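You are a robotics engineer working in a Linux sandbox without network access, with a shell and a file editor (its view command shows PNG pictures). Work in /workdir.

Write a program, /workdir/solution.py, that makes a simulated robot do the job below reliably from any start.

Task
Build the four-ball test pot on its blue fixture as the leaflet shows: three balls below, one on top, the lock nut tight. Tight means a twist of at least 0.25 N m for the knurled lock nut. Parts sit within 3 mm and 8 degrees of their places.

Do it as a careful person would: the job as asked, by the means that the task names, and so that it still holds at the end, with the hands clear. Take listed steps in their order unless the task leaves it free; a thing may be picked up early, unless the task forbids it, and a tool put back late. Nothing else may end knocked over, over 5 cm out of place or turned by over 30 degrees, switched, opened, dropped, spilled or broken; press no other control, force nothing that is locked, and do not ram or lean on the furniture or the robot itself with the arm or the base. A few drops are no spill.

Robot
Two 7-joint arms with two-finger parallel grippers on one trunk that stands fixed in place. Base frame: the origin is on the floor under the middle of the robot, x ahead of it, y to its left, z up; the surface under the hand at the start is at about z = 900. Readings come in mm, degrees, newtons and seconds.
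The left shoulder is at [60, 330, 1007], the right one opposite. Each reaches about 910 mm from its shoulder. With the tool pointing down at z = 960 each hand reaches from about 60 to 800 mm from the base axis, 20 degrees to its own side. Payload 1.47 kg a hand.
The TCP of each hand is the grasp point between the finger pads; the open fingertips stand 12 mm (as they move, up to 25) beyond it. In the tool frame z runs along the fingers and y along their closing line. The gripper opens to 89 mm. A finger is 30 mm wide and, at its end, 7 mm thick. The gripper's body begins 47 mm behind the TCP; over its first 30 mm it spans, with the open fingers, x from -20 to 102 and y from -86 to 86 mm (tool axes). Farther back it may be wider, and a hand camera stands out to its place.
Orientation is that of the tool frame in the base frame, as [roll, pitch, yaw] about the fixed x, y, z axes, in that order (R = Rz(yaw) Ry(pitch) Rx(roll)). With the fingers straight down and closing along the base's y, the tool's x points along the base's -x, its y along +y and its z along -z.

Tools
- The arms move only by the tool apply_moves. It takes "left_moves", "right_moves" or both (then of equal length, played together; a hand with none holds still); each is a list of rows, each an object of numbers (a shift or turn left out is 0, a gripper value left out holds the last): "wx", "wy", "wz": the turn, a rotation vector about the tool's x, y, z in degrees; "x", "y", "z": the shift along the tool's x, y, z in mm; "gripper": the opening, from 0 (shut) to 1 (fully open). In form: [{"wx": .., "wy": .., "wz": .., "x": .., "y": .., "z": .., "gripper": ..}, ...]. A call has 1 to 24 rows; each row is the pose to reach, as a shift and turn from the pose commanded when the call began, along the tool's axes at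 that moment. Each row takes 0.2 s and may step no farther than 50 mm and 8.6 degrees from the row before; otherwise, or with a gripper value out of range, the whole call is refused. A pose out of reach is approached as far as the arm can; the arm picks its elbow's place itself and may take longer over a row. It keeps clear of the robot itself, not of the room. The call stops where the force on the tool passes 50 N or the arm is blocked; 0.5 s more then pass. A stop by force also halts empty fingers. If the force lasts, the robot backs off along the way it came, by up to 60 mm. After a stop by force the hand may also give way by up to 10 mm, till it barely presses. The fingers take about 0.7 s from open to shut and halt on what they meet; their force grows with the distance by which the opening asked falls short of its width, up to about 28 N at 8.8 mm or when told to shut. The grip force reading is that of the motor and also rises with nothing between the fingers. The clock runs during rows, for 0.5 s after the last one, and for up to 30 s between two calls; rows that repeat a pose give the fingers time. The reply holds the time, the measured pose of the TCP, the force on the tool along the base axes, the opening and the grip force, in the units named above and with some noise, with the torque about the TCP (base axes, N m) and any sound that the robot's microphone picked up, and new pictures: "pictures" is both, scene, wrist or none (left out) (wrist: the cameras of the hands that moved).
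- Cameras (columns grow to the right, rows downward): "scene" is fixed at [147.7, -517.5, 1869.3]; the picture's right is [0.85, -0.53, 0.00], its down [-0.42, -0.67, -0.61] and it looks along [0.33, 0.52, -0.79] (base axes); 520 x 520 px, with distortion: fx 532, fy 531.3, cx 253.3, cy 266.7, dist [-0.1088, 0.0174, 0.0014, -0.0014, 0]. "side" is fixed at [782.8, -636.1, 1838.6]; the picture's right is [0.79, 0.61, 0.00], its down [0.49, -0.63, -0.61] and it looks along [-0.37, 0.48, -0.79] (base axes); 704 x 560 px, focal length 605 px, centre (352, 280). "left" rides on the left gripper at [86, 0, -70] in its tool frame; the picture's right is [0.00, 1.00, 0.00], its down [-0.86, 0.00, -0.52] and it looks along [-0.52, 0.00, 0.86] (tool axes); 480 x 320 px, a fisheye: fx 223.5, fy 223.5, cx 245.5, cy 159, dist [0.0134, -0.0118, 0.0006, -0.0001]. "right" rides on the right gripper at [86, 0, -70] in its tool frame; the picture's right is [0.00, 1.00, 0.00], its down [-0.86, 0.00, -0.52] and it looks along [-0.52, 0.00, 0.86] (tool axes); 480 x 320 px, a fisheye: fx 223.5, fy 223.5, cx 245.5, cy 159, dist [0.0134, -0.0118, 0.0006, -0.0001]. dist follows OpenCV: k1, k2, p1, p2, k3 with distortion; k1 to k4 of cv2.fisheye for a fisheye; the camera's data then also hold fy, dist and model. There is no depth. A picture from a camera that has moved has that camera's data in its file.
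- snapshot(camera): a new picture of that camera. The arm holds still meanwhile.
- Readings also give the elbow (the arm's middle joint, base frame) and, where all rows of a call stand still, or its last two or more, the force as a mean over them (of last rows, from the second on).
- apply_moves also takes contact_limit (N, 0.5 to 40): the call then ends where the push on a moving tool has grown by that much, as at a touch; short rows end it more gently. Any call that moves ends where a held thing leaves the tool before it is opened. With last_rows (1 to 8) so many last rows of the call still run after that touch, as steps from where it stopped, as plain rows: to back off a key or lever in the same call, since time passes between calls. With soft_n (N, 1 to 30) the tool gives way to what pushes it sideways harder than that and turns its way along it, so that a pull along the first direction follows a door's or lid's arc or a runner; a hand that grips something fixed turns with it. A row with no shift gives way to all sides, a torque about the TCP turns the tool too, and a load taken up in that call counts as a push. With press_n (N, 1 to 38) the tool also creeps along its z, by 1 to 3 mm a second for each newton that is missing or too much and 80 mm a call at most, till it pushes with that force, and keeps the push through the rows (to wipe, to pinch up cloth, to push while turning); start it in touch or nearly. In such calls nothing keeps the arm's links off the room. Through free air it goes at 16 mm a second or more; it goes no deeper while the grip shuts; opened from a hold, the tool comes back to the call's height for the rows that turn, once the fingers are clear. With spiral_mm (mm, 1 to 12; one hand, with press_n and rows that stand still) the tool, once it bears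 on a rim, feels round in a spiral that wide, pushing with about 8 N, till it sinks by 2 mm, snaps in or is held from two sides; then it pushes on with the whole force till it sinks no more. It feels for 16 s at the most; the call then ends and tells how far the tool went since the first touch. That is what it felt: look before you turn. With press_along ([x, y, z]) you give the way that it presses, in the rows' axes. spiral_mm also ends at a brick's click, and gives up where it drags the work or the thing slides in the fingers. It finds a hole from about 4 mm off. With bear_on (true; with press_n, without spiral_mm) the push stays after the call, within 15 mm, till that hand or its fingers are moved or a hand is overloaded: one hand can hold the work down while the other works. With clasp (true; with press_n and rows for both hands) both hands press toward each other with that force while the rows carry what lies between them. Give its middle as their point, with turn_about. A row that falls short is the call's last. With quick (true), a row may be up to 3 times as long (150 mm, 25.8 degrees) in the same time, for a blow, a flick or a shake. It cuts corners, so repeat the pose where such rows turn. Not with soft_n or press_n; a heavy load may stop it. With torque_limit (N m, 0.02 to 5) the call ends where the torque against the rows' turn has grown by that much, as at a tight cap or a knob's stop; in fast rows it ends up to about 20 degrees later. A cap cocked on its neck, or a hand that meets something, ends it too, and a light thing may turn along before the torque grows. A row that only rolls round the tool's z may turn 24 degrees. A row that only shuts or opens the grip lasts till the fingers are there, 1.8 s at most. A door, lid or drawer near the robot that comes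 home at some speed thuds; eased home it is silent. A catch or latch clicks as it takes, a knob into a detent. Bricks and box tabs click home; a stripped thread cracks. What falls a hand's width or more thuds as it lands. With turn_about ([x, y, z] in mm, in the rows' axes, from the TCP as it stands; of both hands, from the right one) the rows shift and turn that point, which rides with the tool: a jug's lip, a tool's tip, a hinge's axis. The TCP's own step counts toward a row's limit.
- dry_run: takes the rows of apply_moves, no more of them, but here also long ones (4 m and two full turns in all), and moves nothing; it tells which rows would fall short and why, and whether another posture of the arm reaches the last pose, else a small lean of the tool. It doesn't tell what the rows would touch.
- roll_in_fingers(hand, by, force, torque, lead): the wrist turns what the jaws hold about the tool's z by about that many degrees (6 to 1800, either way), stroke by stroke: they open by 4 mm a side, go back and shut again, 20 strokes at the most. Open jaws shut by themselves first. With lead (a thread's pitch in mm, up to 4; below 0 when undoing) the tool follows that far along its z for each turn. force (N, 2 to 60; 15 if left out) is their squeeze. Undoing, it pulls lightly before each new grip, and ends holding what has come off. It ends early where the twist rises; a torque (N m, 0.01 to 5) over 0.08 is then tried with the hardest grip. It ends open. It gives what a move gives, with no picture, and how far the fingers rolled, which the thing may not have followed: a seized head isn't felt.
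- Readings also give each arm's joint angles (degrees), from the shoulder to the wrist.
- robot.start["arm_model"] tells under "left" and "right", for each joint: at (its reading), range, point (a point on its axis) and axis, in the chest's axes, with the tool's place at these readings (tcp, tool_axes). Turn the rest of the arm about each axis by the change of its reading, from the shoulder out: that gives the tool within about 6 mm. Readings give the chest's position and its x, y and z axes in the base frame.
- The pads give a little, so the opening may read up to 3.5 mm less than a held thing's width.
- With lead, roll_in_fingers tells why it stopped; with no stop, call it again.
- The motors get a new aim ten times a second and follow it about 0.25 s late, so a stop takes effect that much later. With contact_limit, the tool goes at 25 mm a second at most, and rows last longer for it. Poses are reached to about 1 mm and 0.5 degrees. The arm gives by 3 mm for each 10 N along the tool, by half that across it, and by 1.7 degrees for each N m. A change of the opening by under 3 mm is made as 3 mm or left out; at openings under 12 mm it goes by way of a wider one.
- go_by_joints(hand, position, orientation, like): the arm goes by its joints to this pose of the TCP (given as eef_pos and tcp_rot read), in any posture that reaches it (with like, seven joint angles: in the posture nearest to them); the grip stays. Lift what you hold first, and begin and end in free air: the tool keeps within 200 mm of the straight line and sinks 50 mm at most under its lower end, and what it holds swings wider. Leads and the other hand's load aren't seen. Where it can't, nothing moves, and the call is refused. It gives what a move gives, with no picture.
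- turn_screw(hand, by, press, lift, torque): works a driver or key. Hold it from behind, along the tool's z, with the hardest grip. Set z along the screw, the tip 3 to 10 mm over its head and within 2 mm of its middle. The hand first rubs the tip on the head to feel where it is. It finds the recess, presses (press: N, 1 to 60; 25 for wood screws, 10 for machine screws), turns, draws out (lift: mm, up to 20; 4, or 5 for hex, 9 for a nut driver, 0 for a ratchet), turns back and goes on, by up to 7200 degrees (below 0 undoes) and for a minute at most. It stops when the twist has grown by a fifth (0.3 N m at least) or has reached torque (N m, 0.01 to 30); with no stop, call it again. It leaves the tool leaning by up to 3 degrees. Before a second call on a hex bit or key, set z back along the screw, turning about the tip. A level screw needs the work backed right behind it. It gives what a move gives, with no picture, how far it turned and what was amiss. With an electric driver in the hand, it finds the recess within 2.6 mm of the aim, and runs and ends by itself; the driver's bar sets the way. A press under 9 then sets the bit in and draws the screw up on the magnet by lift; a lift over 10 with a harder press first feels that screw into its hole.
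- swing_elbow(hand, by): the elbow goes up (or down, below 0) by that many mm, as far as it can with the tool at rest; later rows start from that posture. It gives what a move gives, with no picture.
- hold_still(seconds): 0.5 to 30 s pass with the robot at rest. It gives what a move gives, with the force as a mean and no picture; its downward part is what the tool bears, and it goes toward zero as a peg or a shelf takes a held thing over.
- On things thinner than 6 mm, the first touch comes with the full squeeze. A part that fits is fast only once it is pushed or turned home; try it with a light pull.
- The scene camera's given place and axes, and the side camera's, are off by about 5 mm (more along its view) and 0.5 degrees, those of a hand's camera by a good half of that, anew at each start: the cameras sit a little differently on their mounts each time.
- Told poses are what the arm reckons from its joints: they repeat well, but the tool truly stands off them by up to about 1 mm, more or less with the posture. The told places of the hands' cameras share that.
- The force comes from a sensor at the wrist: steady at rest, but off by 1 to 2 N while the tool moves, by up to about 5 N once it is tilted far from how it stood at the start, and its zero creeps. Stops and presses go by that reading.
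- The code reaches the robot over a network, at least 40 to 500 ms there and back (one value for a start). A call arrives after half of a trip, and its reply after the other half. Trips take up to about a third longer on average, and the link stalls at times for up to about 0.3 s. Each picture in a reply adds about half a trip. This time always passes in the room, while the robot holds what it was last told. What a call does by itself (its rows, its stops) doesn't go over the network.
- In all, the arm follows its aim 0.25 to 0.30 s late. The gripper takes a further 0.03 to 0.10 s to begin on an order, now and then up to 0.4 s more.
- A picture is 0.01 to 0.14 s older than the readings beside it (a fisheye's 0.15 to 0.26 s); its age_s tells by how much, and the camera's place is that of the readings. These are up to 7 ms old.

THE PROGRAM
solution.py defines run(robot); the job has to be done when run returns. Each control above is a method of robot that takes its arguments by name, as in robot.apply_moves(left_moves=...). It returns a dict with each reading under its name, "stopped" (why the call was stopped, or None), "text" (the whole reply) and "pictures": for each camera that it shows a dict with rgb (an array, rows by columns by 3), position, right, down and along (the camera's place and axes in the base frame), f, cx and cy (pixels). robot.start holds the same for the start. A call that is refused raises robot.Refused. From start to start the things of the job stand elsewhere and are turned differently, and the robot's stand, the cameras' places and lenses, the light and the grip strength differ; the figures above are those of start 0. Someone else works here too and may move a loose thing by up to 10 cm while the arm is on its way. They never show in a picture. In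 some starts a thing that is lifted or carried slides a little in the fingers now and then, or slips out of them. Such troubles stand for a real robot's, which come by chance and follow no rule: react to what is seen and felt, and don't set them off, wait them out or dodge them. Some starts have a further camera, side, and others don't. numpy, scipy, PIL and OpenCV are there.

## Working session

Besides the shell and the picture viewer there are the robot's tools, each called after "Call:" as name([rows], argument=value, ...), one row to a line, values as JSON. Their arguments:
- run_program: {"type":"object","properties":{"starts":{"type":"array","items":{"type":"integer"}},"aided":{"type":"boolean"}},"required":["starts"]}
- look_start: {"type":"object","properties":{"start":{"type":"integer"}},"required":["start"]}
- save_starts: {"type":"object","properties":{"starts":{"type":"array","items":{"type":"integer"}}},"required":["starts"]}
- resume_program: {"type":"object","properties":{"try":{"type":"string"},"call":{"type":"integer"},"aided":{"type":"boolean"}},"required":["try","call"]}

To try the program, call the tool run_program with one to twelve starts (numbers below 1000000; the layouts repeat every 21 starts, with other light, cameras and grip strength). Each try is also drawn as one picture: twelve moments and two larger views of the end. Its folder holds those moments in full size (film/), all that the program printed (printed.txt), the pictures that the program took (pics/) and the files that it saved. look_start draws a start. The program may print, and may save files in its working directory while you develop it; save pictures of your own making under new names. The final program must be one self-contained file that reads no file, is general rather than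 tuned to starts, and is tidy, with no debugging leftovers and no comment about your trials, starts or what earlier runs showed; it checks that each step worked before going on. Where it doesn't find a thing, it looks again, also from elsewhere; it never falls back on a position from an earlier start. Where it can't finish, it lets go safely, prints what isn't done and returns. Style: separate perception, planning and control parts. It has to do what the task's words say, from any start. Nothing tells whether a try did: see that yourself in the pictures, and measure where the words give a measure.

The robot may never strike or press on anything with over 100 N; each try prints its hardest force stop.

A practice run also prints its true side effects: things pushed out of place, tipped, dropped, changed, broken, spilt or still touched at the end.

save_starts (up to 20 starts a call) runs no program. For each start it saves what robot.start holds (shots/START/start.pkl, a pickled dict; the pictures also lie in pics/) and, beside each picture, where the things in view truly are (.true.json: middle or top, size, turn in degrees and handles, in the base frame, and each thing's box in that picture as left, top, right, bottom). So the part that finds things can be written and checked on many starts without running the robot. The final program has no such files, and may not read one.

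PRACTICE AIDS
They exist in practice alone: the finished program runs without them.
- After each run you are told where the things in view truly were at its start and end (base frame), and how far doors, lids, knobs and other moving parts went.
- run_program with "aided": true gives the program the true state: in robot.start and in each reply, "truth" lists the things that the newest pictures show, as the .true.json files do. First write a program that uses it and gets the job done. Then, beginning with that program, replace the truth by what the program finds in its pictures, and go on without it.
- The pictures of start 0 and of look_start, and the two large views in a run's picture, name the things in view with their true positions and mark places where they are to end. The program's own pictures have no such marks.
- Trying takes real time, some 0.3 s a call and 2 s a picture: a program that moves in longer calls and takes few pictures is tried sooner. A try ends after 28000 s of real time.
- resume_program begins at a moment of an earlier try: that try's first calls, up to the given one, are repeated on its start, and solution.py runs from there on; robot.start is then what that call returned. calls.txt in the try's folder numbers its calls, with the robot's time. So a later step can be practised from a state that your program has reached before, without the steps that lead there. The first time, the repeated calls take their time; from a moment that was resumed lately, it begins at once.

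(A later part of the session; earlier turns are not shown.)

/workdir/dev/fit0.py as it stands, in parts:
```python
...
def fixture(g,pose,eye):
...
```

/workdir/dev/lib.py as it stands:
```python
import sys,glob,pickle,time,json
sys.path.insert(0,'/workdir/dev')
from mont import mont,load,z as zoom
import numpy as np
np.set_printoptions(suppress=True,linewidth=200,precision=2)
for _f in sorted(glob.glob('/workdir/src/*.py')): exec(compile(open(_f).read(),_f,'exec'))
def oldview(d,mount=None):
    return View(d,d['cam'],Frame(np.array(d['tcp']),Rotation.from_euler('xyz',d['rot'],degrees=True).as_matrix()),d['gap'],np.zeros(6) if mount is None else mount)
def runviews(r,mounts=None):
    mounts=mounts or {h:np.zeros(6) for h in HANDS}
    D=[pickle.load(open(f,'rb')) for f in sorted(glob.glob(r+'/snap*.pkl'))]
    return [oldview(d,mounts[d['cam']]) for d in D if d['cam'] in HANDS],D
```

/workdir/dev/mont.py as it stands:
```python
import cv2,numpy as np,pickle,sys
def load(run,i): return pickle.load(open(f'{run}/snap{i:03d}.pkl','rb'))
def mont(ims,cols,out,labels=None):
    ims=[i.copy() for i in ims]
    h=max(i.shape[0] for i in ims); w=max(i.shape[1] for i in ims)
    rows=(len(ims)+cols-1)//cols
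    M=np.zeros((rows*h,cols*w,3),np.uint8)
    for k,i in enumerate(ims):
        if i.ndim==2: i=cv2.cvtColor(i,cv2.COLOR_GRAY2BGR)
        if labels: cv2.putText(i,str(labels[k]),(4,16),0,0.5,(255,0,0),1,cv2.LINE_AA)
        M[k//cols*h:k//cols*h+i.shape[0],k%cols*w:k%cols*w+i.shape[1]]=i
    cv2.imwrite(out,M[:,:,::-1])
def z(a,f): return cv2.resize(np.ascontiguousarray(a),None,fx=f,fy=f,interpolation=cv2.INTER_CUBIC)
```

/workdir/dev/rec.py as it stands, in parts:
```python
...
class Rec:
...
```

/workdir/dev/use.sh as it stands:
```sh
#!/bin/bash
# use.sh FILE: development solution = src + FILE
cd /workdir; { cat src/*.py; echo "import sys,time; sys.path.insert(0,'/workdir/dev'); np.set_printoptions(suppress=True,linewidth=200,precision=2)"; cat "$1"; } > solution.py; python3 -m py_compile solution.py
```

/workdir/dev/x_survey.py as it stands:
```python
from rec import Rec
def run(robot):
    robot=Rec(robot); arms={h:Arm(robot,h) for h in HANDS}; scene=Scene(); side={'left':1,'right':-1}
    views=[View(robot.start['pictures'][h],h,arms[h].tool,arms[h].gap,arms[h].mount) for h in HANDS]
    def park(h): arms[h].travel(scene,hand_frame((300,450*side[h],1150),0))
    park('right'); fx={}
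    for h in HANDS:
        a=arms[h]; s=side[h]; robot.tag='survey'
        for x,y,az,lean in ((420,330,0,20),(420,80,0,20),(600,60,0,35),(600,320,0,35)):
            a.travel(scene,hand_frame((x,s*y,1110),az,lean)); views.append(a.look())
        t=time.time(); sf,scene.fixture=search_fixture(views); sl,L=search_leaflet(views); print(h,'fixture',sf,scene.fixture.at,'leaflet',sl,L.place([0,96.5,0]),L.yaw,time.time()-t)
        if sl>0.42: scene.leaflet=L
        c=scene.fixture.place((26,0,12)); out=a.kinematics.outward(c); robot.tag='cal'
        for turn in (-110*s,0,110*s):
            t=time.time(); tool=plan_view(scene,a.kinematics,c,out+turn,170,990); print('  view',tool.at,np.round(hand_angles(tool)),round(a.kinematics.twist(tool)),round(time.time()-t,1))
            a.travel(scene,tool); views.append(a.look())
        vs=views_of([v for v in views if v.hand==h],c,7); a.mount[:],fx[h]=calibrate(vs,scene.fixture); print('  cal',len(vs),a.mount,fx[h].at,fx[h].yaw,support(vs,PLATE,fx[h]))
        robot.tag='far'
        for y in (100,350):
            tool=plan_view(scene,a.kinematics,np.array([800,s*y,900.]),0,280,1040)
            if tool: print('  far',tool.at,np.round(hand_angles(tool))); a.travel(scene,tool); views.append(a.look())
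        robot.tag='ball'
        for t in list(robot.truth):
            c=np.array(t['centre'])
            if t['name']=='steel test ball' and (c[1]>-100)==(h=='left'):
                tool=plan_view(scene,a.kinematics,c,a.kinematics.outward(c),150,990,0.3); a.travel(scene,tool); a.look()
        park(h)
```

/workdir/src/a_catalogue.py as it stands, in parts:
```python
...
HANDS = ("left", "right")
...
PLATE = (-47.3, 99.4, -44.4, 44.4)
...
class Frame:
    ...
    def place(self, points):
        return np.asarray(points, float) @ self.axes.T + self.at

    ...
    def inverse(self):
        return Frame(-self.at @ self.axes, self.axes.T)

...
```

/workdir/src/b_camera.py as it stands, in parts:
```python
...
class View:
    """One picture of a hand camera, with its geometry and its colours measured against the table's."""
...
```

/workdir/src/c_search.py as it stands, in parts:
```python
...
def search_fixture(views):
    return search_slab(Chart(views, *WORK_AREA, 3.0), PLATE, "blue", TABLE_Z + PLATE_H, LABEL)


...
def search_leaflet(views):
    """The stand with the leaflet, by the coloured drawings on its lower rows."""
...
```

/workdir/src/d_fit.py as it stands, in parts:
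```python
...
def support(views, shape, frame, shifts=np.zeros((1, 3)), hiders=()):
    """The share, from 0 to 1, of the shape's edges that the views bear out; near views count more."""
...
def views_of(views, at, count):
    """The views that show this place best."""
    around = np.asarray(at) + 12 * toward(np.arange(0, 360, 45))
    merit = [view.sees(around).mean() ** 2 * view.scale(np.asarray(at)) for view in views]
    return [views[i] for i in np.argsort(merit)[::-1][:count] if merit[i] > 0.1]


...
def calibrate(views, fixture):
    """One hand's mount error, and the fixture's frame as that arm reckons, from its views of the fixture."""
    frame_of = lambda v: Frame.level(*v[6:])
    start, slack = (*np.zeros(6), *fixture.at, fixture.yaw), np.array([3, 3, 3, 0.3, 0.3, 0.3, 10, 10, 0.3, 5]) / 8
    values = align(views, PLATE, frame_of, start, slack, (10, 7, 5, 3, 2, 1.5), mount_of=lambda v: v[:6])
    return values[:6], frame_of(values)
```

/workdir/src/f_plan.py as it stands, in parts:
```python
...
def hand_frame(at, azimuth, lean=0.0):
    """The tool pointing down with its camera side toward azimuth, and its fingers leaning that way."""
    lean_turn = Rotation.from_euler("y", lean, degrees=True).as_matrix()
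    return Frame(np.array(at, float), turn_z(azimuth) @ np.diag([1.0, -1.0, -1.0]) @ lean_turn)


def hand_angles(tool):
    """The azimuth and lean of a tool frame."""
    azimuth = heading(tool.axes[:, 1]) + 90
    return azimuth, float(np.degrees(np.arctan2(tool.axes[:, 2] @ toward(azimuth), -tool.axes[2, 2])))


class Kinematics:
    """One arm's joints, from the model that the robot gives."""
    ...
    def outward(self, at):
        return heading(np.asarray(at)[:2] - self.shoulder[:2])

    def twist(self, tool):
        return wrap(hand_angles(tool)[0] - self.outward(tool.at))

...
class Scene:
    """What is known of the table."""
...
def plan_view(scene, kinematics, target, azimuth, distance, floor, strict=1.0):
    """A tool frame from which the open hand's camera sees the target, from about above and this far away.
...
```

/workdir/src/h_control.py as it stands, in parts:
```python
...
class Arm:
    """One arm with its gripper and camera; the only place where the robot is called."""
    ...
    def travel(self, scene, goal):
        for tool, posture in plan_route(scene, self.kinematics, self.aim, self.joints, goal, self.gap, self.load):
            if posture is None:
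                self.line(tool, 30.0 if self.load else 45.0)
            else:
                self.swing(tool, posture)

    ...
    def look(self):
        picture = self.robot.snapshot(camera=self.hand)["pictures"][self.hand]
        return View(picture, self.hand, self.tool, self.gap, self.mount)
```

View /workdir/v/b0.png

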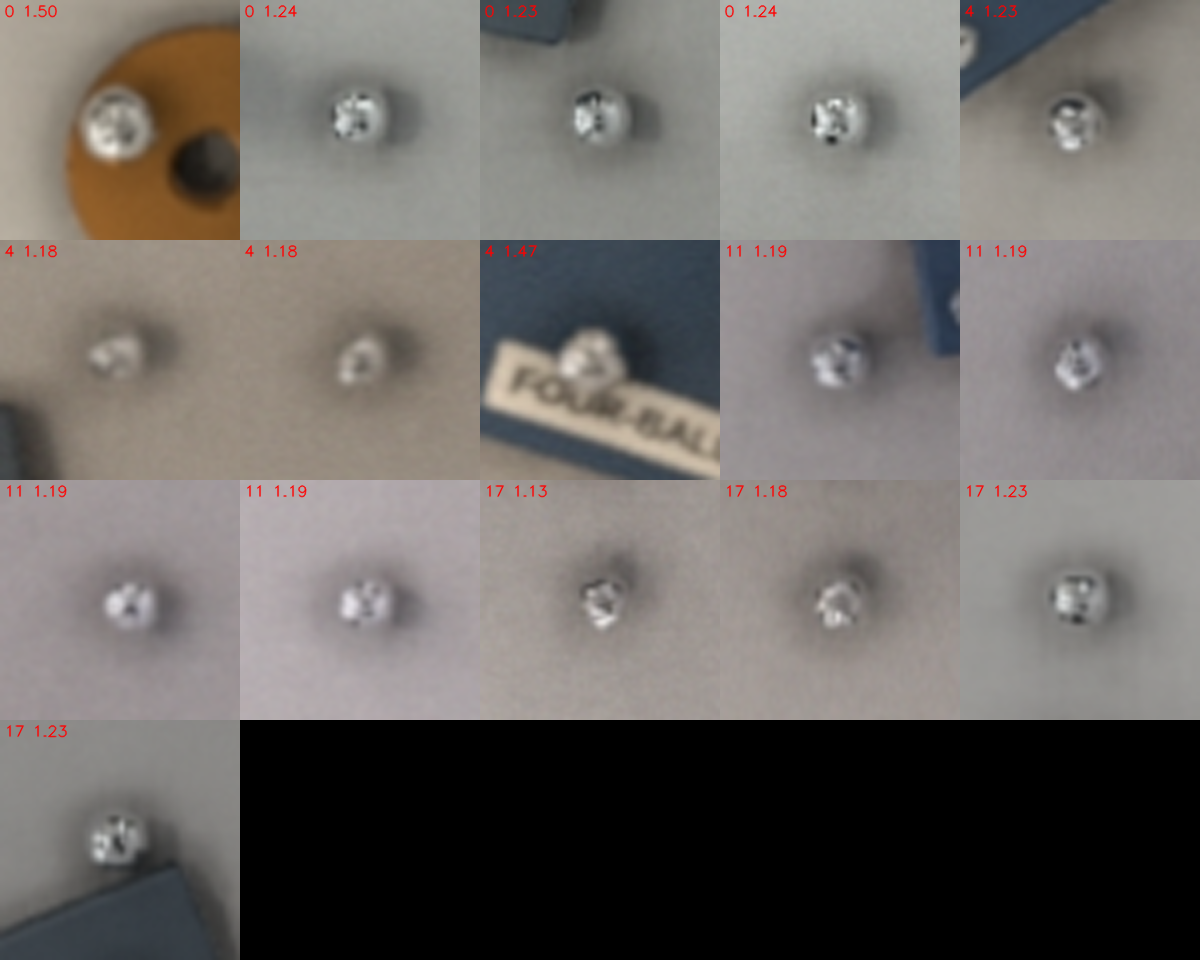

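```bash
cd /workdir; python3 - <<'E'
s=open('dev/x_survey.py').read()
s=s.replace("def run(robot):\n","def run(robot):\n    import builtins; pf=open('notes.txt','w')\n    def print(*a): builtins.print(*a,file=pf,flush=True)\n")
s=s.replace("        robot.tag='ball'\n","        sl,L=search_leaflet(views); print('leaflet2',sl,L.place([0,96.5,0]),L.yaw)\n        if sl>0.45: scene.leaflet=L\n        robot.tag='ball'\n")
open('dev/x_survey.py','w').write(s)
E
dev/use.sh dev/x_survey.py; cat >> dev/lib.py <<'E'
import re,os
def calviews(r):
    f=r+'/notes.txt' if os.path.exists(r+'/notes.txt') else r+'/printed.txt'
    cal=[np.array(m.split(),float) for m in re.findall(r'cal \d+ \[(.*?)\]',open(f).read())]
    V,D=runviews(r,dict(zip(HANDS,cal)))
    th={}
    for d in D:
        for t in d['truth'] or []: th[(t['name'],tuple(np.round(t['centre'])))]=t
    return V,D,list(th.values())
E
python3 - <<'E'
import sys; sys.path.insert(0,'dev')
from lib import *
V,D,T=calviews('runs/009_start4')
print([ (t['name'],t['centre'],t['yaw']) for t in T if 'leaf' in t['name'] or 'fix' in t['name']])
s,L=search_leaflet(V); print(s,L.place([0,96.5,0]),L.yaw)
mont([d['rgb'] for d in D if d['tag']!='ball'],4,'v/s4.png',[d['tag'] for d in D if d['tag']!='ball'])
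E
```

```text
[('leaflet', [985.0, -130.0, 1033.0], -75.0), ('leaflet', [968.0, 650.0, 1033.0], -90.0)]
0.40990516543388367 [710.16  26.25 900.  ] -66.0
```

View /workdir/v/s4.png

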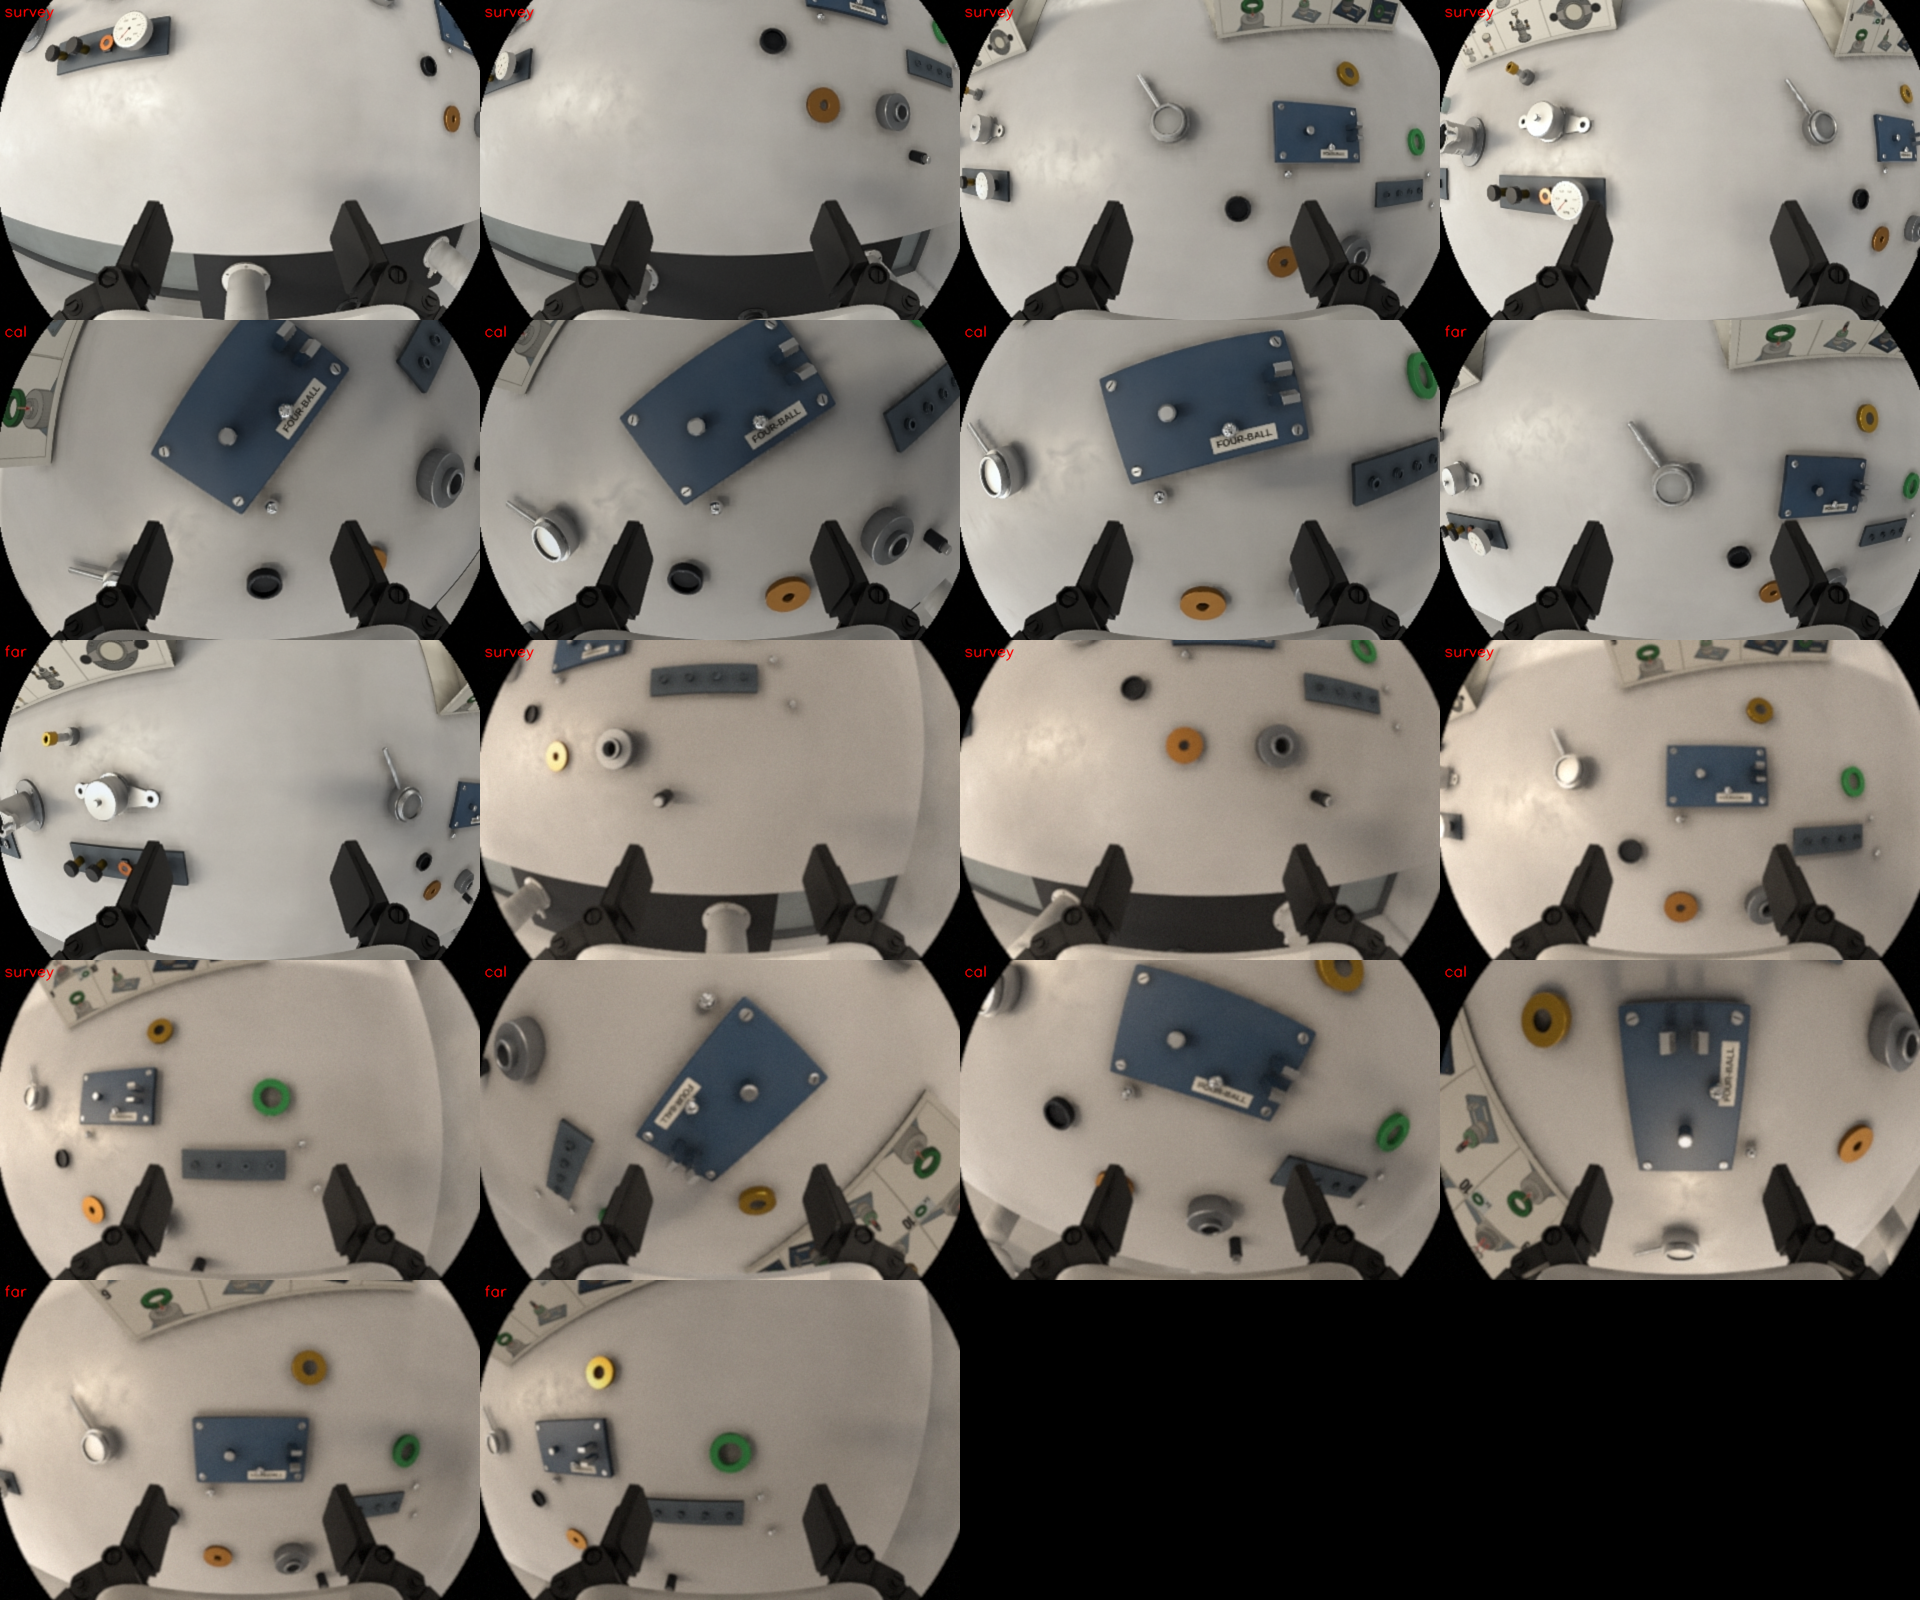

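```bash
cd /workdir; python3 - <<'E'
import sys; sys.path.insert(0,'dev')
from lib import *
st=pickle.load(open('shots/4/start.pkl','rb'))
for h,s in (('left',1),('right',-1)):
    K=Kinematics(st,h)
    for x,y,z,az,lean in ((480,100,1200,0,60),(520,120,1200,0,65),(560,120,1200,0,60),(560,120,1180,0,55),(560,150,1220,0,65),(600,120,1200,0,65)):
        j,ok=K.inverse([hand_frame((x,s*y,z),az,lean)]); print(h,x,y,z,lean,j[0],ok)
E
```

```text
left 480 100 1200 60 [ 19.22 -31.63  14.74 131.9  -43.68  33.97  62.49] [ True]
left 520 120 1200 65 [  7.94 -28.92  17.62 132.37 -50.16  22.59  66.14] [ True]
left 560 120 1200 60 [ 15.75 -19.65  10.   123.68 -47.44  27.34  60.26] [ True]
left 560 120 1180 55 [ 18.48 -18.17   8.02 123.25 -41.81  30.15  55.49] [ True]
left 560 150 1220 65 [  4.2  -24.26  15.08 127.52 -45.63  19.03  57.49] [ True]
left 600 120 1200 65 [ 15.6  -13.09   7.46 119.26 -61.87  22.62  71.61] [ True]
right 480 100 1200 60 [ 19.19 -31.67  14.76 131.93 -43.67  34.    62.5 ] [ True]
right 520 120 1200 65 [  7.88 -28.98  17.66 132.41 -50.11  22.6   66.12] [ True]
right 560 120 1200 60 [ 15.7  -19.7   10.02 123.73 -47.43  27.35  60.27] [ True]
right 560 120 1180 55 [ 18.44 -18.21   8.04 123.29 -41.81  30.17  55.51] [ True]
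right 560 150 1220 65 [  4.14 -24.32  15.12 127.57 -45.58  19.04  57.48] [ True]
right 600 120 1200 65 [ 15.54 -13.14   7.49 119.31 -61.87  22.63  71.64] [ True]
```

```bash
cd /workdir; python3 - <<'E'
import sys; sys.path.insert(0,'dev')
from lib import *
for s in (4,11,17,0):
    V,D,T=calviews(f'runs/009_start{s}')
    for t in T:
        if t['centre'][1]>400 or 'leaf' in t['name']: print(s,t['name'],t['centre'],t.get('size'),t['yaw'])
E
```

```text
4 pressure gauge [595.0, 480.0, 930.0] [52.0, 52.0, 39.0] -90.0
4 copper gasket [595.0, 538.0, 917.0] [24.0, 23.0, 2.0] -90.0
4 peg board [595.0, 550.0, 911.0] [220.0, 60.0, 22.0] -90.0
4 steel vessel head [710.0, 540.0, 925.0] [148.0, 62.0, 50.0] -96.0
4 leaflet [985.0, -130.0, 1033.0] [420.0, 193.0, 265.0] -75.0
4 leaflet [968.0, 650.0, 1033.0] [420.0, 193.0, 265.0] -90.0
11 steel ball pot [619.0, 484.0, 916.0] [119.0, 54.0, 32.0] 40.0
11 leaflet [827.0, 275.0, 1033.0] [420.0, 193.0, 265.0] -91.0
11 pressure gauge [495.0, 730.0, 930.0] [52.0, 52.0, 39.0] -90.0
17 pressure gauge [495.0, 530.0, 930.0] [52.0, 52.0, 39.0] -90.0
17 copper gasket [495.0, 588.0, 917.0] [24.0, 23.0, 2.0] -90.0
17 peg board [495.0, 600.0, 911.0] [220.0, 60.0, 22.0] -90.0
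17 steel vessel head [610.0, 590.0, 925.0] [148.0, 62.0, 50.0] -96.0
17 leaflet [897.0, 32.0, 1033.0] [420.0, 193.0, 265.0] -77.0
0 pressure gauge [495.0, 630.0, 930.0] [52.0, 52.0, 39.0] -90.0
0 leaflet [783.0, 181.0, 1033.0] [420.0, 193.0, 265.0] -86.0
0 peg board [495.0, 700.0, 911.0] [220.0, 60.0, 22.0] -90.0
0 steel vessel head [610.0, 690.0, 925.0] [148.0, 62.0, 50.0] -96.0
0 copper gasket [495.0, 688.0, 917.0] [24.0, 23.0, 2.0] -90.0
```

```bash
cd /workdir; cat > dev/x_survey.py <<'E'
from rec import Rec
def run(robot):
    import builtins; pf=open('notes.txt','w')
    def print(*a): builtins.print(*a,file=pf,flush=True)
    robot=Rec(robot); arms={h:Arm(robot,h) for h in HANDS}; scene=Scene(); side={'left':1,'right':-1}
    views=[View(robot.start['pictures'][h],h,arms[h].tool,arms[h].gap,arms[h].mount) for h in HANDS]
    def park(h): arms[h].travel(scene,hand_frame((300,450*side[h],1150),0))
    park('right'); fx={}
    for h in HANDS:
        a=arms[h]; s=side[h]; robot.tag='ahead'
        a.travel(scene,hand_frame((520,s*120,1200),0,58)); views.append(a.look())
        sl,L=search_leaflet(views); print(h,'leaflet',sl,L.place([0,96.5,0]),L.yaw)
        if sl>0.42: scene.leaflet=L
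        robot.tag='survey'
        for x,y in ((380,90),(380,330),(580,330),(780,330),(780,90),(580,90)):
            tool=plan_view(scene,a.kinematics,np.array([x,s*y,900.]),0,250,1040)
            print('  view',x,y,tool and (tool.at,np.round(hand_angles(tool))))
            if tool: a.travel(scene,tool); views.append(a.look())
        t=time.time(); sf,scene.fixture=search_fixture(views); print(h,'fixture',sf,scene.fixture.at)
        c=scene.fixture.place((26,0,12)); out=a.kinematics.outward(c); robot.tag='cal'
        for turn in (-110*s,0,110*s):
            t=time.time(); tool=plan_view(scene,a.kinematics,c,out+turn,170,990); print('  view',tool.at,np.round(hand_angles(tool)),round(a.kinematics.twist(tool)),round(time.time()-t,1))
            a.travel(scene,tool); views.append(a.look())
        vs=views_of([v for v in views if v.hand==h],c,7); a.mount[:],fx[h]=calibrate(vs,scene.fixture); print('  cal',len(vs),a.mount,fx[h].at,fx[h].yaw,support(vs,PLATE,fx[h]))
        robot.tag='ball'
        for t in list(robot.truth):
            c=np.array(t['centre'])
            if t['name']=='steel test ball' and (c[1]>-100)==(h=='left'):
                tool=plan_view(scene,a.kinematics,c,a.kinematics.outward(c),130,975,0.3); a.travel(scene,tool); a.look()
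        park(h)
E
dev/use.sh dev/x_survey.py
```

```text
(no output)
```

Call:
run_program(starts=[22,23,24,25,26,27,28,29,30,31,33,34], aided=true)

```text
start 22: the program ran to its end; ended at 85 s after 51 calls; force stops 0; side effects: none; picture: runs/010_start22/film.png
truly, at the start (base frame, mm): bronze thrust disc middle [653.0, 196.0, 904.0], turned 26.0 degrees; steel ball pot middle [537.0, 213.0, 916.0], turned -159.0 degrees; black ball cup middle [413.0, 313.0, 906.0], turned 10.0 degrees; steel test ball middle [399.0, -249.0, 906.0], turned -157.0 degrees; steel test ball middle [459.0, -92.0, 906.0], turned -23.0 degrees; steel test ball middle [448.0, 52.0, 906.0], turned -140.0 degrees; steel test ball middle [630.0, -102.0, 906.0], turned 94.0 degrees; brass clamp ring middle [750.0, 40.0, 905.0], turned 173.0 degrees; black ball chuck middle [670.0, -162.0, 923.0], turned -86.0 degrees; green splash collar middle [430.0, -18.0, 906.0], turned 160.0 degrees; knurled lock nut middle [662.0, 114.0, 918.0], turned 3.0 degrees; ball board middle [490.0, -200.0, 908.0], turned -90.0 degrees
truly, at the end (base frame, mm): bronze thrust disc middle [653.0, 196.0, 904.0], turned 26.0 degrees; steel ball pot middle [537.0, 213.0, 916.0], turned -159.0 degrees; black ball cup middle [413.0, 313.0, 906.0], turned 10.0 degrees; steel test ball middle [399.0, -249.0, 906.0], turned -157.0 degrees; steel test ball middle [459.0, -92.0, 906.0], turned -23.0 degrees; steel test ball middle [448.0, 52.0, 906.0], turned -140.0 degrees; steel test ball middle [630.0, -102.0, 906.0], turned 94.0 degrees; brass clamp ring middle [750.0, 40.0, 905.0], turned 173.0 degrees; black ball chuck middle [670.0, -162.0, 923.0], turned -86.0 degrees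; green splash collar middle [430.0, -18.0, 906.0], turned 160.0 degrees; knurled lock nut middle [662.0, 114.0, 918.0], turned 3.0 degrees; pressure gauge middle [495.0, 580.0, 930.0], turned -90.0 degrees; peg board middle [495.0, 650.0, 911.0], turned -90.0 degrees; ball board middle [490.0, -200.0, 908.0], turned -90.0 degrees; steel vessel head middle [610.0, 640.0, 925.0], turned -96.0 degrees

start 23: the program ran to its end; ended at 95 s after 51 calls; force stops 0; side effects: none; picture: runs/010_start23/film.png
truly, at the start (base frame, mm): bronze thrust disc middle [413.0, 27.0, 904.0], turned -79.0 degrees; steel ball pot middle [611.0, 223.0, 916.0], turned -174.0 degrees; black ball cup middle [690.0, 32.0, 906.0], turned 4.0 degrees; steel test ball middle [721.0, -427.0, 906.0], turned 125.0 degrees; steel test ball middle [668.0, -432.0, 906.0], turned -177.0 degrees; steel test ball middle [469.0, -28.0, 906.0], turned 39.0 degrees; steel test ball middle [681.0, -215.0, 906.0], turned 89.0 degrees; brass clamp ring middle [709.0, -51.0, 905.0], turned 90.0 degrees; black ball chuck middle [590.0, -269.0, 923.0], turned 139.0 degrees; green splash collar middle [386.0, -153.0, 906.0], turned -2.0 degrees; knurled lock nut middle [530.0, -448.0, 918.0], turned -131.0 degrees; ball board middle [490.0, -300.0, 908.0], turned -90.0 degrees
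truly, at the end (base frame, mm): bronze thrust disc middle [413.0, 27.0, 904.0], turned -79.0 degrees; steel ball pot middle [611.0, 223.0, 916.0], turned -174.0 degrees; black ball cup middle [690.0, 32.0, 906.0], turned 4.0 degrees; steel test ball middle [721.0, -427.0, 906.0], turned 125.0 degrees; steel test ball middle [668.0, -432.0, 906.0], turned -177.0 degrees; steel test ball middle [469.0, -28.0, 906.0], turned 39.0 degrees; steel test ball middle [681.0, -215.0, 906.0], turned 89.0 degrees; brass clamp ring middle [709.0, -51.0, 905.0], turned 90.0 degrees; black ball chuck middle [590.0, -269.0, 923.0], turned 139.0 degrees; green splash collar middle [386.0, -153.0, 906.0], turned -2.0 degrees; knurled lock nut middle [530.0, -448.0, 918.0], turned -131.0 degrees; pressure gauge middle [495.0, 480.0, 930.0], turned -90.0 degrees; copper gasket middle [495.0, 538.0, 917.0], turned -90.0 degrees; peg board middle [495.0, 550.0, 911.0], turned -90.0 degrees; ball board middle [490.0, -300.0, 908.0], turned -90.0 degrees; steel vessel head middle [610.0, 540.0, 925.0], turned -96.0 degrees

start 24: the program ran to its end; ended at 74 s after 51 calls; force stops 0; side effects: none; picture: runs/010_start24/film.png
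truly, at the start (base frame, mm): bronze thrust disc middle [667.0, -5.0, 904.0], turned 97.0 degrees; steel ball pot middle [589.0, 203.0, 916.0], turned -105.0 degrees; black ball cup middle [528.0, 52.0, 906.0], turned 134.0 degrees; steel test ball middle [673.0, -342.0, 906.0], turned -156.0 degrees; steel test ball middle [762.0, -305.0, 906.0], turned 137.0 degrees; steel test ball middle [574.0, -121.0, 918.0], turned -53.0 degrees; steel test ball middle [579.0, -343.0, 906.0], turned 130.0 degrees; brass clamp ring middle [474.0, -128.0, 905.0], turned -98.0 degrees; black ball chuck middle [515.0, -456.0, 923.0], turned -133.0 degrees; green splash collar middle [699.0, -87.0, 906.0], turned 15.0 degrees; knurled lock nut middle [394.0, -216.0, 918.0], turned 157.0 degrees; pressure gauge middle [495.0, 480.0, 930.0], turned -90.0 degrees; ball board middle [490.0, -300.0, 908.0], turned -90.0 degrees; copper gasket middle [495.0, 538.0, 917.0], turned -90.0 degrees; peg board middle [495.0, 550.0, 911.0], turned -90.0 degrees; steel vessel head middle [610.0, 540.0, 925.0], turned -96.0 degrees
truly, at the end (base frame, mm): bronze thrust disc middle [667.0, -5.0, 904.0], turned 97.0 degrees; steel ball pot middle [589.0, 203.0, 916.0], turned -105.0 degrees; black ball cup middle [528.0, 52.0, 906.0], turned 134.0 degrees; steel test ball middle [673.0, -342.0, 906.0], turned -156.0 degrees; steel test ball middle [762.0, -305.0, 906.0], turned 137.0 degrees; steel test ball middle [574.0, -121.0, 918.0], turned -53.0 degrees; steel test ball middle [579.0, -343.0, 906.0], turned 130.0 degrees; brass clamp ring middle [474.0, -128.0, 905.0], turned -98.0 degrees; black ball chuck middle [515.0, -456.0, 923.0], turned -133.0 degrees; green splash collar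 middle [699.0, -87.0, 906.0], turned 15.0 degrees; knurled lock nut middle [394.0, -216.0, 918.0], turned 157.0 degrees; ball board middle [490.0, -300.0, 908.0], turned -90.0 degrees; steel vessel head middle [610.0, 540.0, 925.0], turned -96.0 degrees

start 25: the program ran to its end; ended at 67 s after 51 calls; force stops 0; side effects: none; picture: runs/010_start25/film.png
truly, at the start (base frame, mm): bronze thrust disc middle [496.0, -52.0, 904.0], turned -6.0 degrees; steel ball pot middle [725.0, 134.0, 916.0], turned 34.0 degrees; black ball cup middle [581.0, 21.0, 906.0], turned 27.0 degrees; steel test ball middle [620.0, -398.0, 906.0], turned -19.0 degrees; steel test ball middle [554.0, -422.0, 906.0], turned 46.0 degrees; brass clamp ring middle [798.0, -178.0, 905.0], turned 179.0 degrees; black ball chuck middle [426.0, -246.0, 923.0], turned 78.0 degrees; green splash collar middle [687.0, -354.0, 906.0], turned -41.0 degrees; knurled lock nut middle [496.0, -177.0, 918.0], turned 50.0 degrees; ball board middle [590.0, -300.0, 908.0], turned -90.0 degrees
truly, at the end (base frame, mm): bronze thrust disc middle [496.0, -52.0, 904.0], turned -6.0 degrees; steel ball pot middle [725.0, 134.0, 916.0], turned 34.0 degrees; black ball cup middle [581.0, 21.0, 906.0], turned 27.0 degrees; steel test ball middle [620.0, -398.0, 906.0], turned -19.0 degrees; steel test ball middle [628.0, -51.0, 906.0], turned 57.0 degrees; steel test ball middle [554.0, -422.0, 906.0], turned 46.0 degrees; steel test ball middle [667.0, -118.0, 918.0], turned 159.0 degrees; brass clamp ring middle [798.0, -178.0, 905.0], turned 179.0 degrees; black ball chuck middle [426.0, -246.0, 923.0], turned 78.0 degrees; green splash collar middle [687.0, -354.0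, 906.0], turned -41.0 degrees; knurled lock nut middle [496.0, -177.0, 918.0], turned 50.0 degrees; pressure gauge middle [595.0, 480.0, 930.0], turned -90.0 degrees; peg board middle [595.0, 550.0, 911.0], turned -90.0 degrees; ball board middle [590.0, -300.0, 908.0], turned -90.0 degrees

start 26: the program ran to its end; ended at 70 s after 49 calls; force stops 0; side effects: none; picture: runs/010_start26/film.png
truly, at the start (base frame, mm): bronze thrust disc middle [529.0, 210.0, 904.0], turned 27.0 degrees; steel ball pot middle [710.0, 63.0, 916.0], turned -10.0 degrees; black ball cup middle [543.0, 124.0, 906.0], turned 143.0 degrees; steel test ball middle [530.0, -43.0, 906.0], turned 98.0 degrees; brass clamp ring middle [644.0, -313.0, 905.0], turned -114.0 degrees; black ball chuck middle [696.0, -181.0, 923.0], turned -39.0 degrees; green splash collar middle [866.0, -266.0, 906.0], turned 146.0 degrees; knurled lock nut middle [476.0, -104.0, 918.0], turned -96.0 degrees; ball board middle [540.0, -250.0, 908.0], turned -90.0 degrees
truly, at the end (base frame, mm): bronze thrust disc middle [529.0, 210.0, 904.0], turned 27.0 degrees; steel ball pot middle [710.0, 63.0, 916.0], turned -10.0 degrees; black ball cup middle [543.0, 124.0, 906.0], turned 143.0 degrees; steel test ball middle [650.0, -51.0, 918.0], turned -126.0 degrees; steel test ball middle [454.0, -260.0, 906.0], turned 26.0 degrees; steel test ball middle [530.0, -43.0, 906.0], turned 98.0 degrees; brass clamp ring middle [644.0, -313.0, 905.0], turned -114.0 degrees; black ball chuck middle [696.0, -181.0, 923.0], turned -39.0 degrees; green splash collar middle [866.0, -266.0, 906.0], turned 146.0 degrees; knurled lock nut middle [476.0, -104.0, 918.0], turned -96.0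 degrees; pressure gauge middle [545.0, 530.0, 930.0], turned -90.0 degrees; copper gasket middle [545.0, 588.0, 917.0], turned -90.0 degrees; peg board middle [545.0, 600.0, 911.0], turned -90.0 degrees; ball board middle [540.0, -250.0, 908.0], turned -90.0 degrees

start 27: the program ran to its end; ended at 85 s after 51 calls; force stops 0; side effects: none; picture: runs/010_start27/film.png
truly, at the start (base frame, mm): bronze thrust disc middle [421.0, -9.0, 904.0], turned -139.0 degrees; steel ball pot middle [552.0, 271.0, 916.0], turned -162.0 degrees; black ball cup middle [475.0, 189.0, 906.0], turned 13.0 degrees; steel test ball middle [556.0, -284.0, 906.0], turned 27.0 degrees; steel test ball middle [489.0, -84.0, 906.0], turned -165.0 degrees; steel test ball middle [588.0, -262.0, 906.0], turned 113.0 degrees; steel test ball middle [638.0, -130.0, 917.0], turned -173.0 degrees; brass clamp ring middle [635.0, -110.0, 905.0], turned -52.0 degrees; black ball chuck middle [595.0, 159.0, 923.0], turned -122.0 degrees; green splash collar middle [754.0, -181.0, 906.0], turned 49.0 degrees; knurled lock nut middle [703.0, 48.0, 918.0], turned 89.0 degrees; ball board middle [527.0, -116.0, 908.0], turned -76.0 degrees
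truly, at the end (base frame, mm): bronze thrust disc middle [421.0, -9.0, 904.0], turned -139.0 degrees; steel ball pot middle [552.0, 271.0, 916.0], turned -162.0 degrees; black ball cup middle [475.0, 189.0, 906.0], turned 13.0 degrees; steel test ball middle [556.0, -284.0, 906.0], turned 27.0 degrees; steel test ball middle [489.0, -84.0, 906.0], turned -165.0 degrees; steel test ball middle [588.0, -262.0, 906.0], turned 113.0 degrees; steel test ball middle [638.0, -130.0, 917.0], turned -173.0 degrees; brass clamp ring middle [635.0, -110.0, 905.0], turned -52.0 degrees; black ball chuck middle [595.0, 159.0, 923.0], turned -122.0 degrees; green splash collar middle [754.0, -181.0, 906.0], turned 49.0 degrees; knurled lock nut middle [703.0, 48.0, 918.0], turned 89.0 degrees; pressure gauge middle [495.0, 630.0, 930.0], turned -90.0 degrees; peg board middle [495.0, 700.0, 911.0], turned -90.0 degrees

start 28: the program ran to its end; ended at 75 s after 51 calls; force stops 0; side effects: none; picture: runs/010_start28/film.png
truly, at the start (base frame, mm): bronze thrust disc middle [686.0, 245.0, 904.0], turned 65.0 degrees; steel ball pot middle [452.0, 327.0, 916.0], turned -130.0 degrees; black ball cup middle [332.0, 49.0, 906.0], turned 16.0 degrees; steel test ball middle [563.0, 129.0, 906.0], turned -64.0 degrees; steel test ball middle [584.0, -65.0, 906.0], turned -144.0 degrees; steel test ball middle [392.0, -52.0, 906.0], turned 50.0 degrees; steel test ball middle [611.0, -250.0, 906.0], turned -138.0 degrees; brass clamp ring middle [472.0, 13.0, 905.0], turned 73.0 degrees; black ball chuck middle [644.0, -161.0, 923.0], turned 172.0 degrees; green splash collar middle [818.0, -187.0, 906.0], turned -38.0 degrees; knurled lock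 nut middle [672.0, 129.0, 918.0], turned 174.0 degrees; pressure gauge middle [495.0, 630.0, 930.0], turned -90.0 degrees; copper gasket middle [495.0, 688.0, 917.0], turned -90.0 degrees; ball board middle [490.0, -150.0, 908.0], turned -90.0 degrees; peg board middle [495.0, 700.0, 911.0], turned -90.0 degrees; steel vessel head middle [610.0, 690.0, 925.0], turned -96.0 degrees
truly, at the end (base frame, mm): bronze thrust disc middle [686.0, 245.0, 904.0], turned 65.0 degrees; steel ball pot middle [452.0, 327.0, 916.0], turned -130.0 degrees; black ball cup middle [332.0, 49.0, 906.0], turned 16.0 degrees; steel test ball middle [563.0, 129.0, 906.0], turned -64.0 degrees; steel test ball middle [584.0, -65.0, 906.0], turned -144.0 degrees; steel test ball middle [392.0, -52.0, 906.0], turned 50.0 degrees; steel test ball middle [611.0, -250.0, 906.0], turned -138.0 degrees; brass clamp ring middle [472.0, 13.0, 905.0], turned 73.0 degrees; black ball chuck middle [644.0, -161.0, 923.0], turned 172.0 degrees; green splash collar middle [818.0, -187.0, 906.0], turned -38.0 degrees; knurled lock nut middle [672.0, 129.0, 918.0], turned 174.0 degrees; pressure gauge middle [495.0, 630.0, 930.0], turned -90.0 degrees; peg board middle [495.0, 700.0, 911.0], turned -90.0 degrees; ball board middle [490.0, -150.0, 908.0], turned -90.0 degrees

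start 29: the program ran to its end; ended at 73 s after 51 calls; force stops 0; side effects: none; picture: runs/010_start29/film.png
truly, at the start (base frame, mm): bronze thrust disc middle [264.0, 190.0, 904.0], turned 12.0 degrees; steel ball pot middle [570.0, 442.0, 916.0], turned 135.0 degrees; black ball cup middle [682.0, 176.0, 906.0], turned 15.0 degrees; steel test ball middle [528.0, 178.0, 906.0], turned -95.0 degrees; steel test ball middle [523.0, -8.0, 906.0], turned 32.0 degrees; steel test ball middle [573.0, -1.0, 906.0], turned 156.0 degrees; steel test ball middle [724.0, 43.0, 906.0], turned 20.0 degrees; brass clamp ring middle [621.0, -218.0, 905.0], turned -162.0 degrees; black ball chuck middle [393.0, -73.0, 923.0], turned -88.0 degrees; green splash collar middle [786.0, -85.0, 906.0], turned 74.0 degrees; knurled lock nut middle [652.0, -102.0, 918.0], turned -38.0 degrees; ball board middle [490.0, -100.0, 908.0], turned -90.0 degrees
truly, at the end (base frame, mm): bronze thrust disc middle [264.0, 190.0, 904.0], turned 12.0 degrees; steel ball pot middle [570.0, 442.0, 916.0], turned 135.0 degrees; black ball cup middle [682.0, 176.0, 906.0], turned 15.0 degrees; steel test ball middle [528.0, 178.0, 906.0], turned -95.0 degrees; steel test ball middle [523.0, -8.0, 906.0], turned 32.0 degrees; steel test ball middle [573.0, -1.0, 906.0], turned 156.0 degrees; steel test ball middle [724.0, 43.0, 906.0], turned 20.0 degrees; brass clamp ring middle [621.0, -218.0, 905.0], turned -162.0 degrees; black ball chuck middle [393.0, -73.0, 923.0], turned -88.0 degrees; green splash collar middle [786.0, -85.0, 906.0], turned 74.0 degrees; knurled lock nut middle [652.0, -102.0, 918.0], turned -38.0 degrees; pressure gauge middle [495.0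, 680.0, 930.0], turned -90.0 degrees; peg board middle [495.0, 750.0, 911.0], turned -90.0 degrees

start 30: the program ran to its end; ended at 82 s after 51 calls; force stops 0; side effects: none; picture: runs/010_start30/film.png
truly, at the start (base frame, mm): bronze thrust disc middle [689.0, 257.0, 904.0], turned -89.0 degrees; steel ball pot middle [662.0, 396.0, 916.0], turned -14.0 degrees; black ball cup middle [482.0, 247.0, 906.0], turned 147.0 degrees; steel test ball middle [393.0, 144.0, 906.0], turned 38.0 degrees; steel test ball middle [780.0, -19.0, 906.0], turned 143.0 degrees; steel test ball middle [542.0, 247.0, 906.0], turned 107.0 degrees; steel test ball middle [472.0, 186.0, 906.0], turned -32.0 degrees; brass clamp ring middle [561.0, -119.0, 905.0], turned 80.0 degrees; black ball chuck middle [500.0, 135.0, 923.0], turned -116.0 degrees; green splash collar middle [776.0, -149.0, 906.0], turned 10.0 degrees; knurled lock nut middle [613.0, -231.0, 918.0], turned 75.0 degrees; ball board middle [490.0, -50.0, 908.0], turned -90.0 degrees
truly, at the end (base frame, mm): bronze thrust disc middle [689.0, 257.0, 904.0], turned -89.0 degrees; steel ball pot middle [662.0, 396.0, 916.0], turned -14.0 degrees; black ball cup middle [482.0, 247.0, 906.0], turned 147.0 degrees; steel test ball middle [393.0, 144.0, 906.0], turned 38.0 degrees; steel test ball middle [780.0, -19.0, 906.0], turned 143.0 degrees; steel test ball middle [542.0, 247.0, 906.0], turned 107.0 degrees; steel test ball middle [472.0, 186.0, 906.0], turned -32.0 degrees; brass clamp ring middle [561.0, -119.0, 905.0], turned 80.0 degrees; black ball chuck middle [500.0, 135.0, 923.0], turned -116.0 degrees; green splash collar middle [776.0, -149.0, 906.0], turned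 10.0 degrees; knurled lock nut middle [613.0, -231.0, 918.0], turned 75.0 degrees; pressure gauge middle [495.0, 730.0, 930.0], turned -90.0 degrees

start 31: the program ran to its end; ended at 91 s after 51 calls; force stops 0; side effects: none; picture: runs/010_start31/film.png
truly, at the start (base frame, mm): bronze thrust disc middle [541.0, 118.0, 904.0], turned -33.0 degrees; steel ball pot middle [593.0, 279.0, 916.0], turned 121.0 degrees; black ball cup middle [693.0, -6.0, 906.0], turned -169.0 degrees; steel test ball middle [601.0, -101.0, 906.0], turned -21.0 degrees; steel test ball middle [521.0, 142.0, 906.0], turned -28.0 degrees; steel test ball middle [660.0, -355.0, 906.0], turned 53.0 degrees; steel test ball middle [676.0, -293.0, 906.0], turned 137.0 degrees; brass clamp ring middle [668.0, 164.0, 905.0], turned -101.0 degrees; black ball chuck middle [746.0, -184.0, 923.0], turned 75.0 degrees; green splash collar middle [388.0, 62.0, 906.0], turned 41.0 degrees; knurled lock nut middle [667.0, -149.0, 918.0], turned -5.0 degrees; ball board middle [490.0, -200.0, 908.0], turned -90.0 degrees
truly, at the end (base frame, mm): bronze thrust disc middle [541.0, 118.0, 904.0], turned -33.0 degrees; steel ball pot middle [593.0, 279.0, 916.0], turned 121.0 degrees; black ball cup middle [693.0, -6.0, 906.0], turned -169.0 degrees; steel test ball middle [601.0, -101.0, 906.0], turned -21.0 degrees; steel test ball middle [521.0, 142.0, 906.0], turned -28.0 degrees; steel test ball middle [660.0, -355.0, 906.0], turned 53.0 degrees; steel test ball middle [676.0, -293.0, 906.0], turned 137.0 degrees; brass clamp ring middle [668.0, 164.0, 905.0], turned -101.0 degrees; black ball chuck middle [746.0, -184.0, 923.0], turned 75.0 degrees;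 green splash collar middle [388.0, 62.0, 906.0], turned 41.0 degrees; knurled lock nut middle [667.0, -149.0, 918.0], turned -5.0 degrees; pressure gauge middle [495.0, 580.0, 930.0], turned -90.0 degrees; peg board middle [495.0, 650.0, 911.0], turned -90.0 degrees; ball board middle [490.0, -200.0, 908.0], turned -90.0 degrees; steel vessel head middle [610.0, 640.0, 925.0], turned -96.0 degrees

start 33: the program ran to its end; ended at 75 s after 51 calls; force stops 0; side effects: none; picture: runs/010_start33/film.png
truly, at the start (base frame, mm): bronze thrust disc middle [494.0, 33.0, 904.0], turned 160.0 degrees; steel ball pot middle [547.0, 264.0, 916.0], turned 48.0 degrees; black ball cup middle [646.0, 356.0, 906.0], turned 1.0 degrees; steel test ball middle [430.0, -141.0, 906.0], turned -174.0 degrees; steel test ball middle [396.0, 87.0, 906.0], turned 163.0 degrees; steel test ball middle [554.0, -167.0, 906.0], turned 175.0 degrees; steel test ball middle [614.0, -216.0, 906.0], turned 162.0 degrees; brass clamp ring middle [553.0, -243.0, 905.0], turned 49.0 degrees; black ball chuck middle [703.0, 76.0, 923.0], turned 129.0 degrees; green splash collar middle [582.0, -63.0, 906.0], turned -25.0 degrees; knurled lock nut middle [728.0, -80.0, 918.0], turned -164.0 degrees; ball board middle [490.0, -100.0, 908.0], turned -90.0 degrees
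truly, at the end (base frame, mm): bronze thrust disc middle [494.0, 33.0, 904.0], turned 160.0 degrees; steel ball pot middle [547.0, 264.0, 916.0], turned 48.0 degrees; black ball cup middle [646.0, 356.0, 906.0], turned 1.0 degrees; steel test ball middle [430.0, -141.0, 906.0], turned -174.0 degrees; steel test ball middle [396.0, 87.0, 906.0], turned 163.0 degrees; steel test ball middle [554.0, -167.0, 906.0], turned 175.0 degrees; steel test ball middle [614.0, -216.0, 906.0], turned 162.0 degrees; brass clamp ring middle [553.0, -243.0, 905.0], turned 49.0 degrees; black ball chuck middle [703.0, 76.0, 923.0], turned 129.0 degrees; green splash collar middle [582.0, -63.0, 906.0], turned -25.0 degrees; knurled lock nut middle [728.0, -80.0, 918.0], turned -164.0 degrees; pressure gauge middle [495.0, 680.0, 930.0], turned -90.0 degrees; peg board middle [495.0, 750.0, 911.0], turned -90.0 degrees

start 34: the program ran to its end; ended at 82 s after 51 calls; force stops 0; side effects: none; picture: runs/010_start34/film.png
truly, at the start (base frame, mm): bronze thrust disc middle [510.0, 86.0, 904.0], turned 13.0 degrees; steel ball pot middle [671.0, 151.0, 916.0], turned 58.0 degrees; black ball cup middle [489.0, -45.0, 906.0], turned 80.0 degrees; steel test ball middle [460.0, -329.0, 906.0], turned 146.0 degrees; steel test ball middle [652.0, -383.0, 906.0], turned -110.0 degrees; steel test ball middle [756.0, -278.0, 906.0], turned -21.0 degrees; steel test ball middle [710.0, -132.0, 906.0], turned -115.0 degrees; brass clamp ring middle [700.0, -307.0, 905.0], turned -86.0 degrees; black ball chuck middle [599.0, -434.0, 923.0], turned 4.0 degrees; green splash collar middle [826.0, -217.0, 906.0], turned 125.0 degrees; knurled lock nut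 middle [407.0, -101.0, 918.0], turned -9.0 degrees; ball board middle [540.0, -250.0, 908.0], turned -90.0 degrees
truly, at the end (base frame, mm): bronze thrust disc middle [510.0, 86.0, 904.0], turned 13.0 degrees; steel ball pot middle [671.0, 151.0, 916.0], turned 58.0 degrees; black ball cup middle [489.0, -45.0, 906.0], turned 80.0 degrees; steel test ball middle [460.0, -329.0, 906.0], turned 146.0 degrees; steel test ball middle [652.0, -383.0, 906.0], turned -110.0 degrees; steel test ball middle [756.0, -278.0, 906.0], turned -21.0 degrees; steel test ball middle [710.0, -132.0, 906.0], turned -115.0 degrees; brass clamp ring middle [700.0, -307.0, 905.0], turned -86.0 degrees; black ball chuck middle [599.0, -434.0, 923.0], turned 4.0 degrees; green splash collar middle [826.0, -217.0, 906.0], turned 125.0 degrees; knurled lock nut middle [407.0, -101.0, 918.0], turned -9.0 degrees; pressure gauge middle [545.0, 530.0, 930.0], turned -90.0 degrees; peg board middle [545.0, 600.0, 911.0], turned -90.0 degrees; ball board middle [540.0, -250.0, 908.0], turned -90.0 degrees
```

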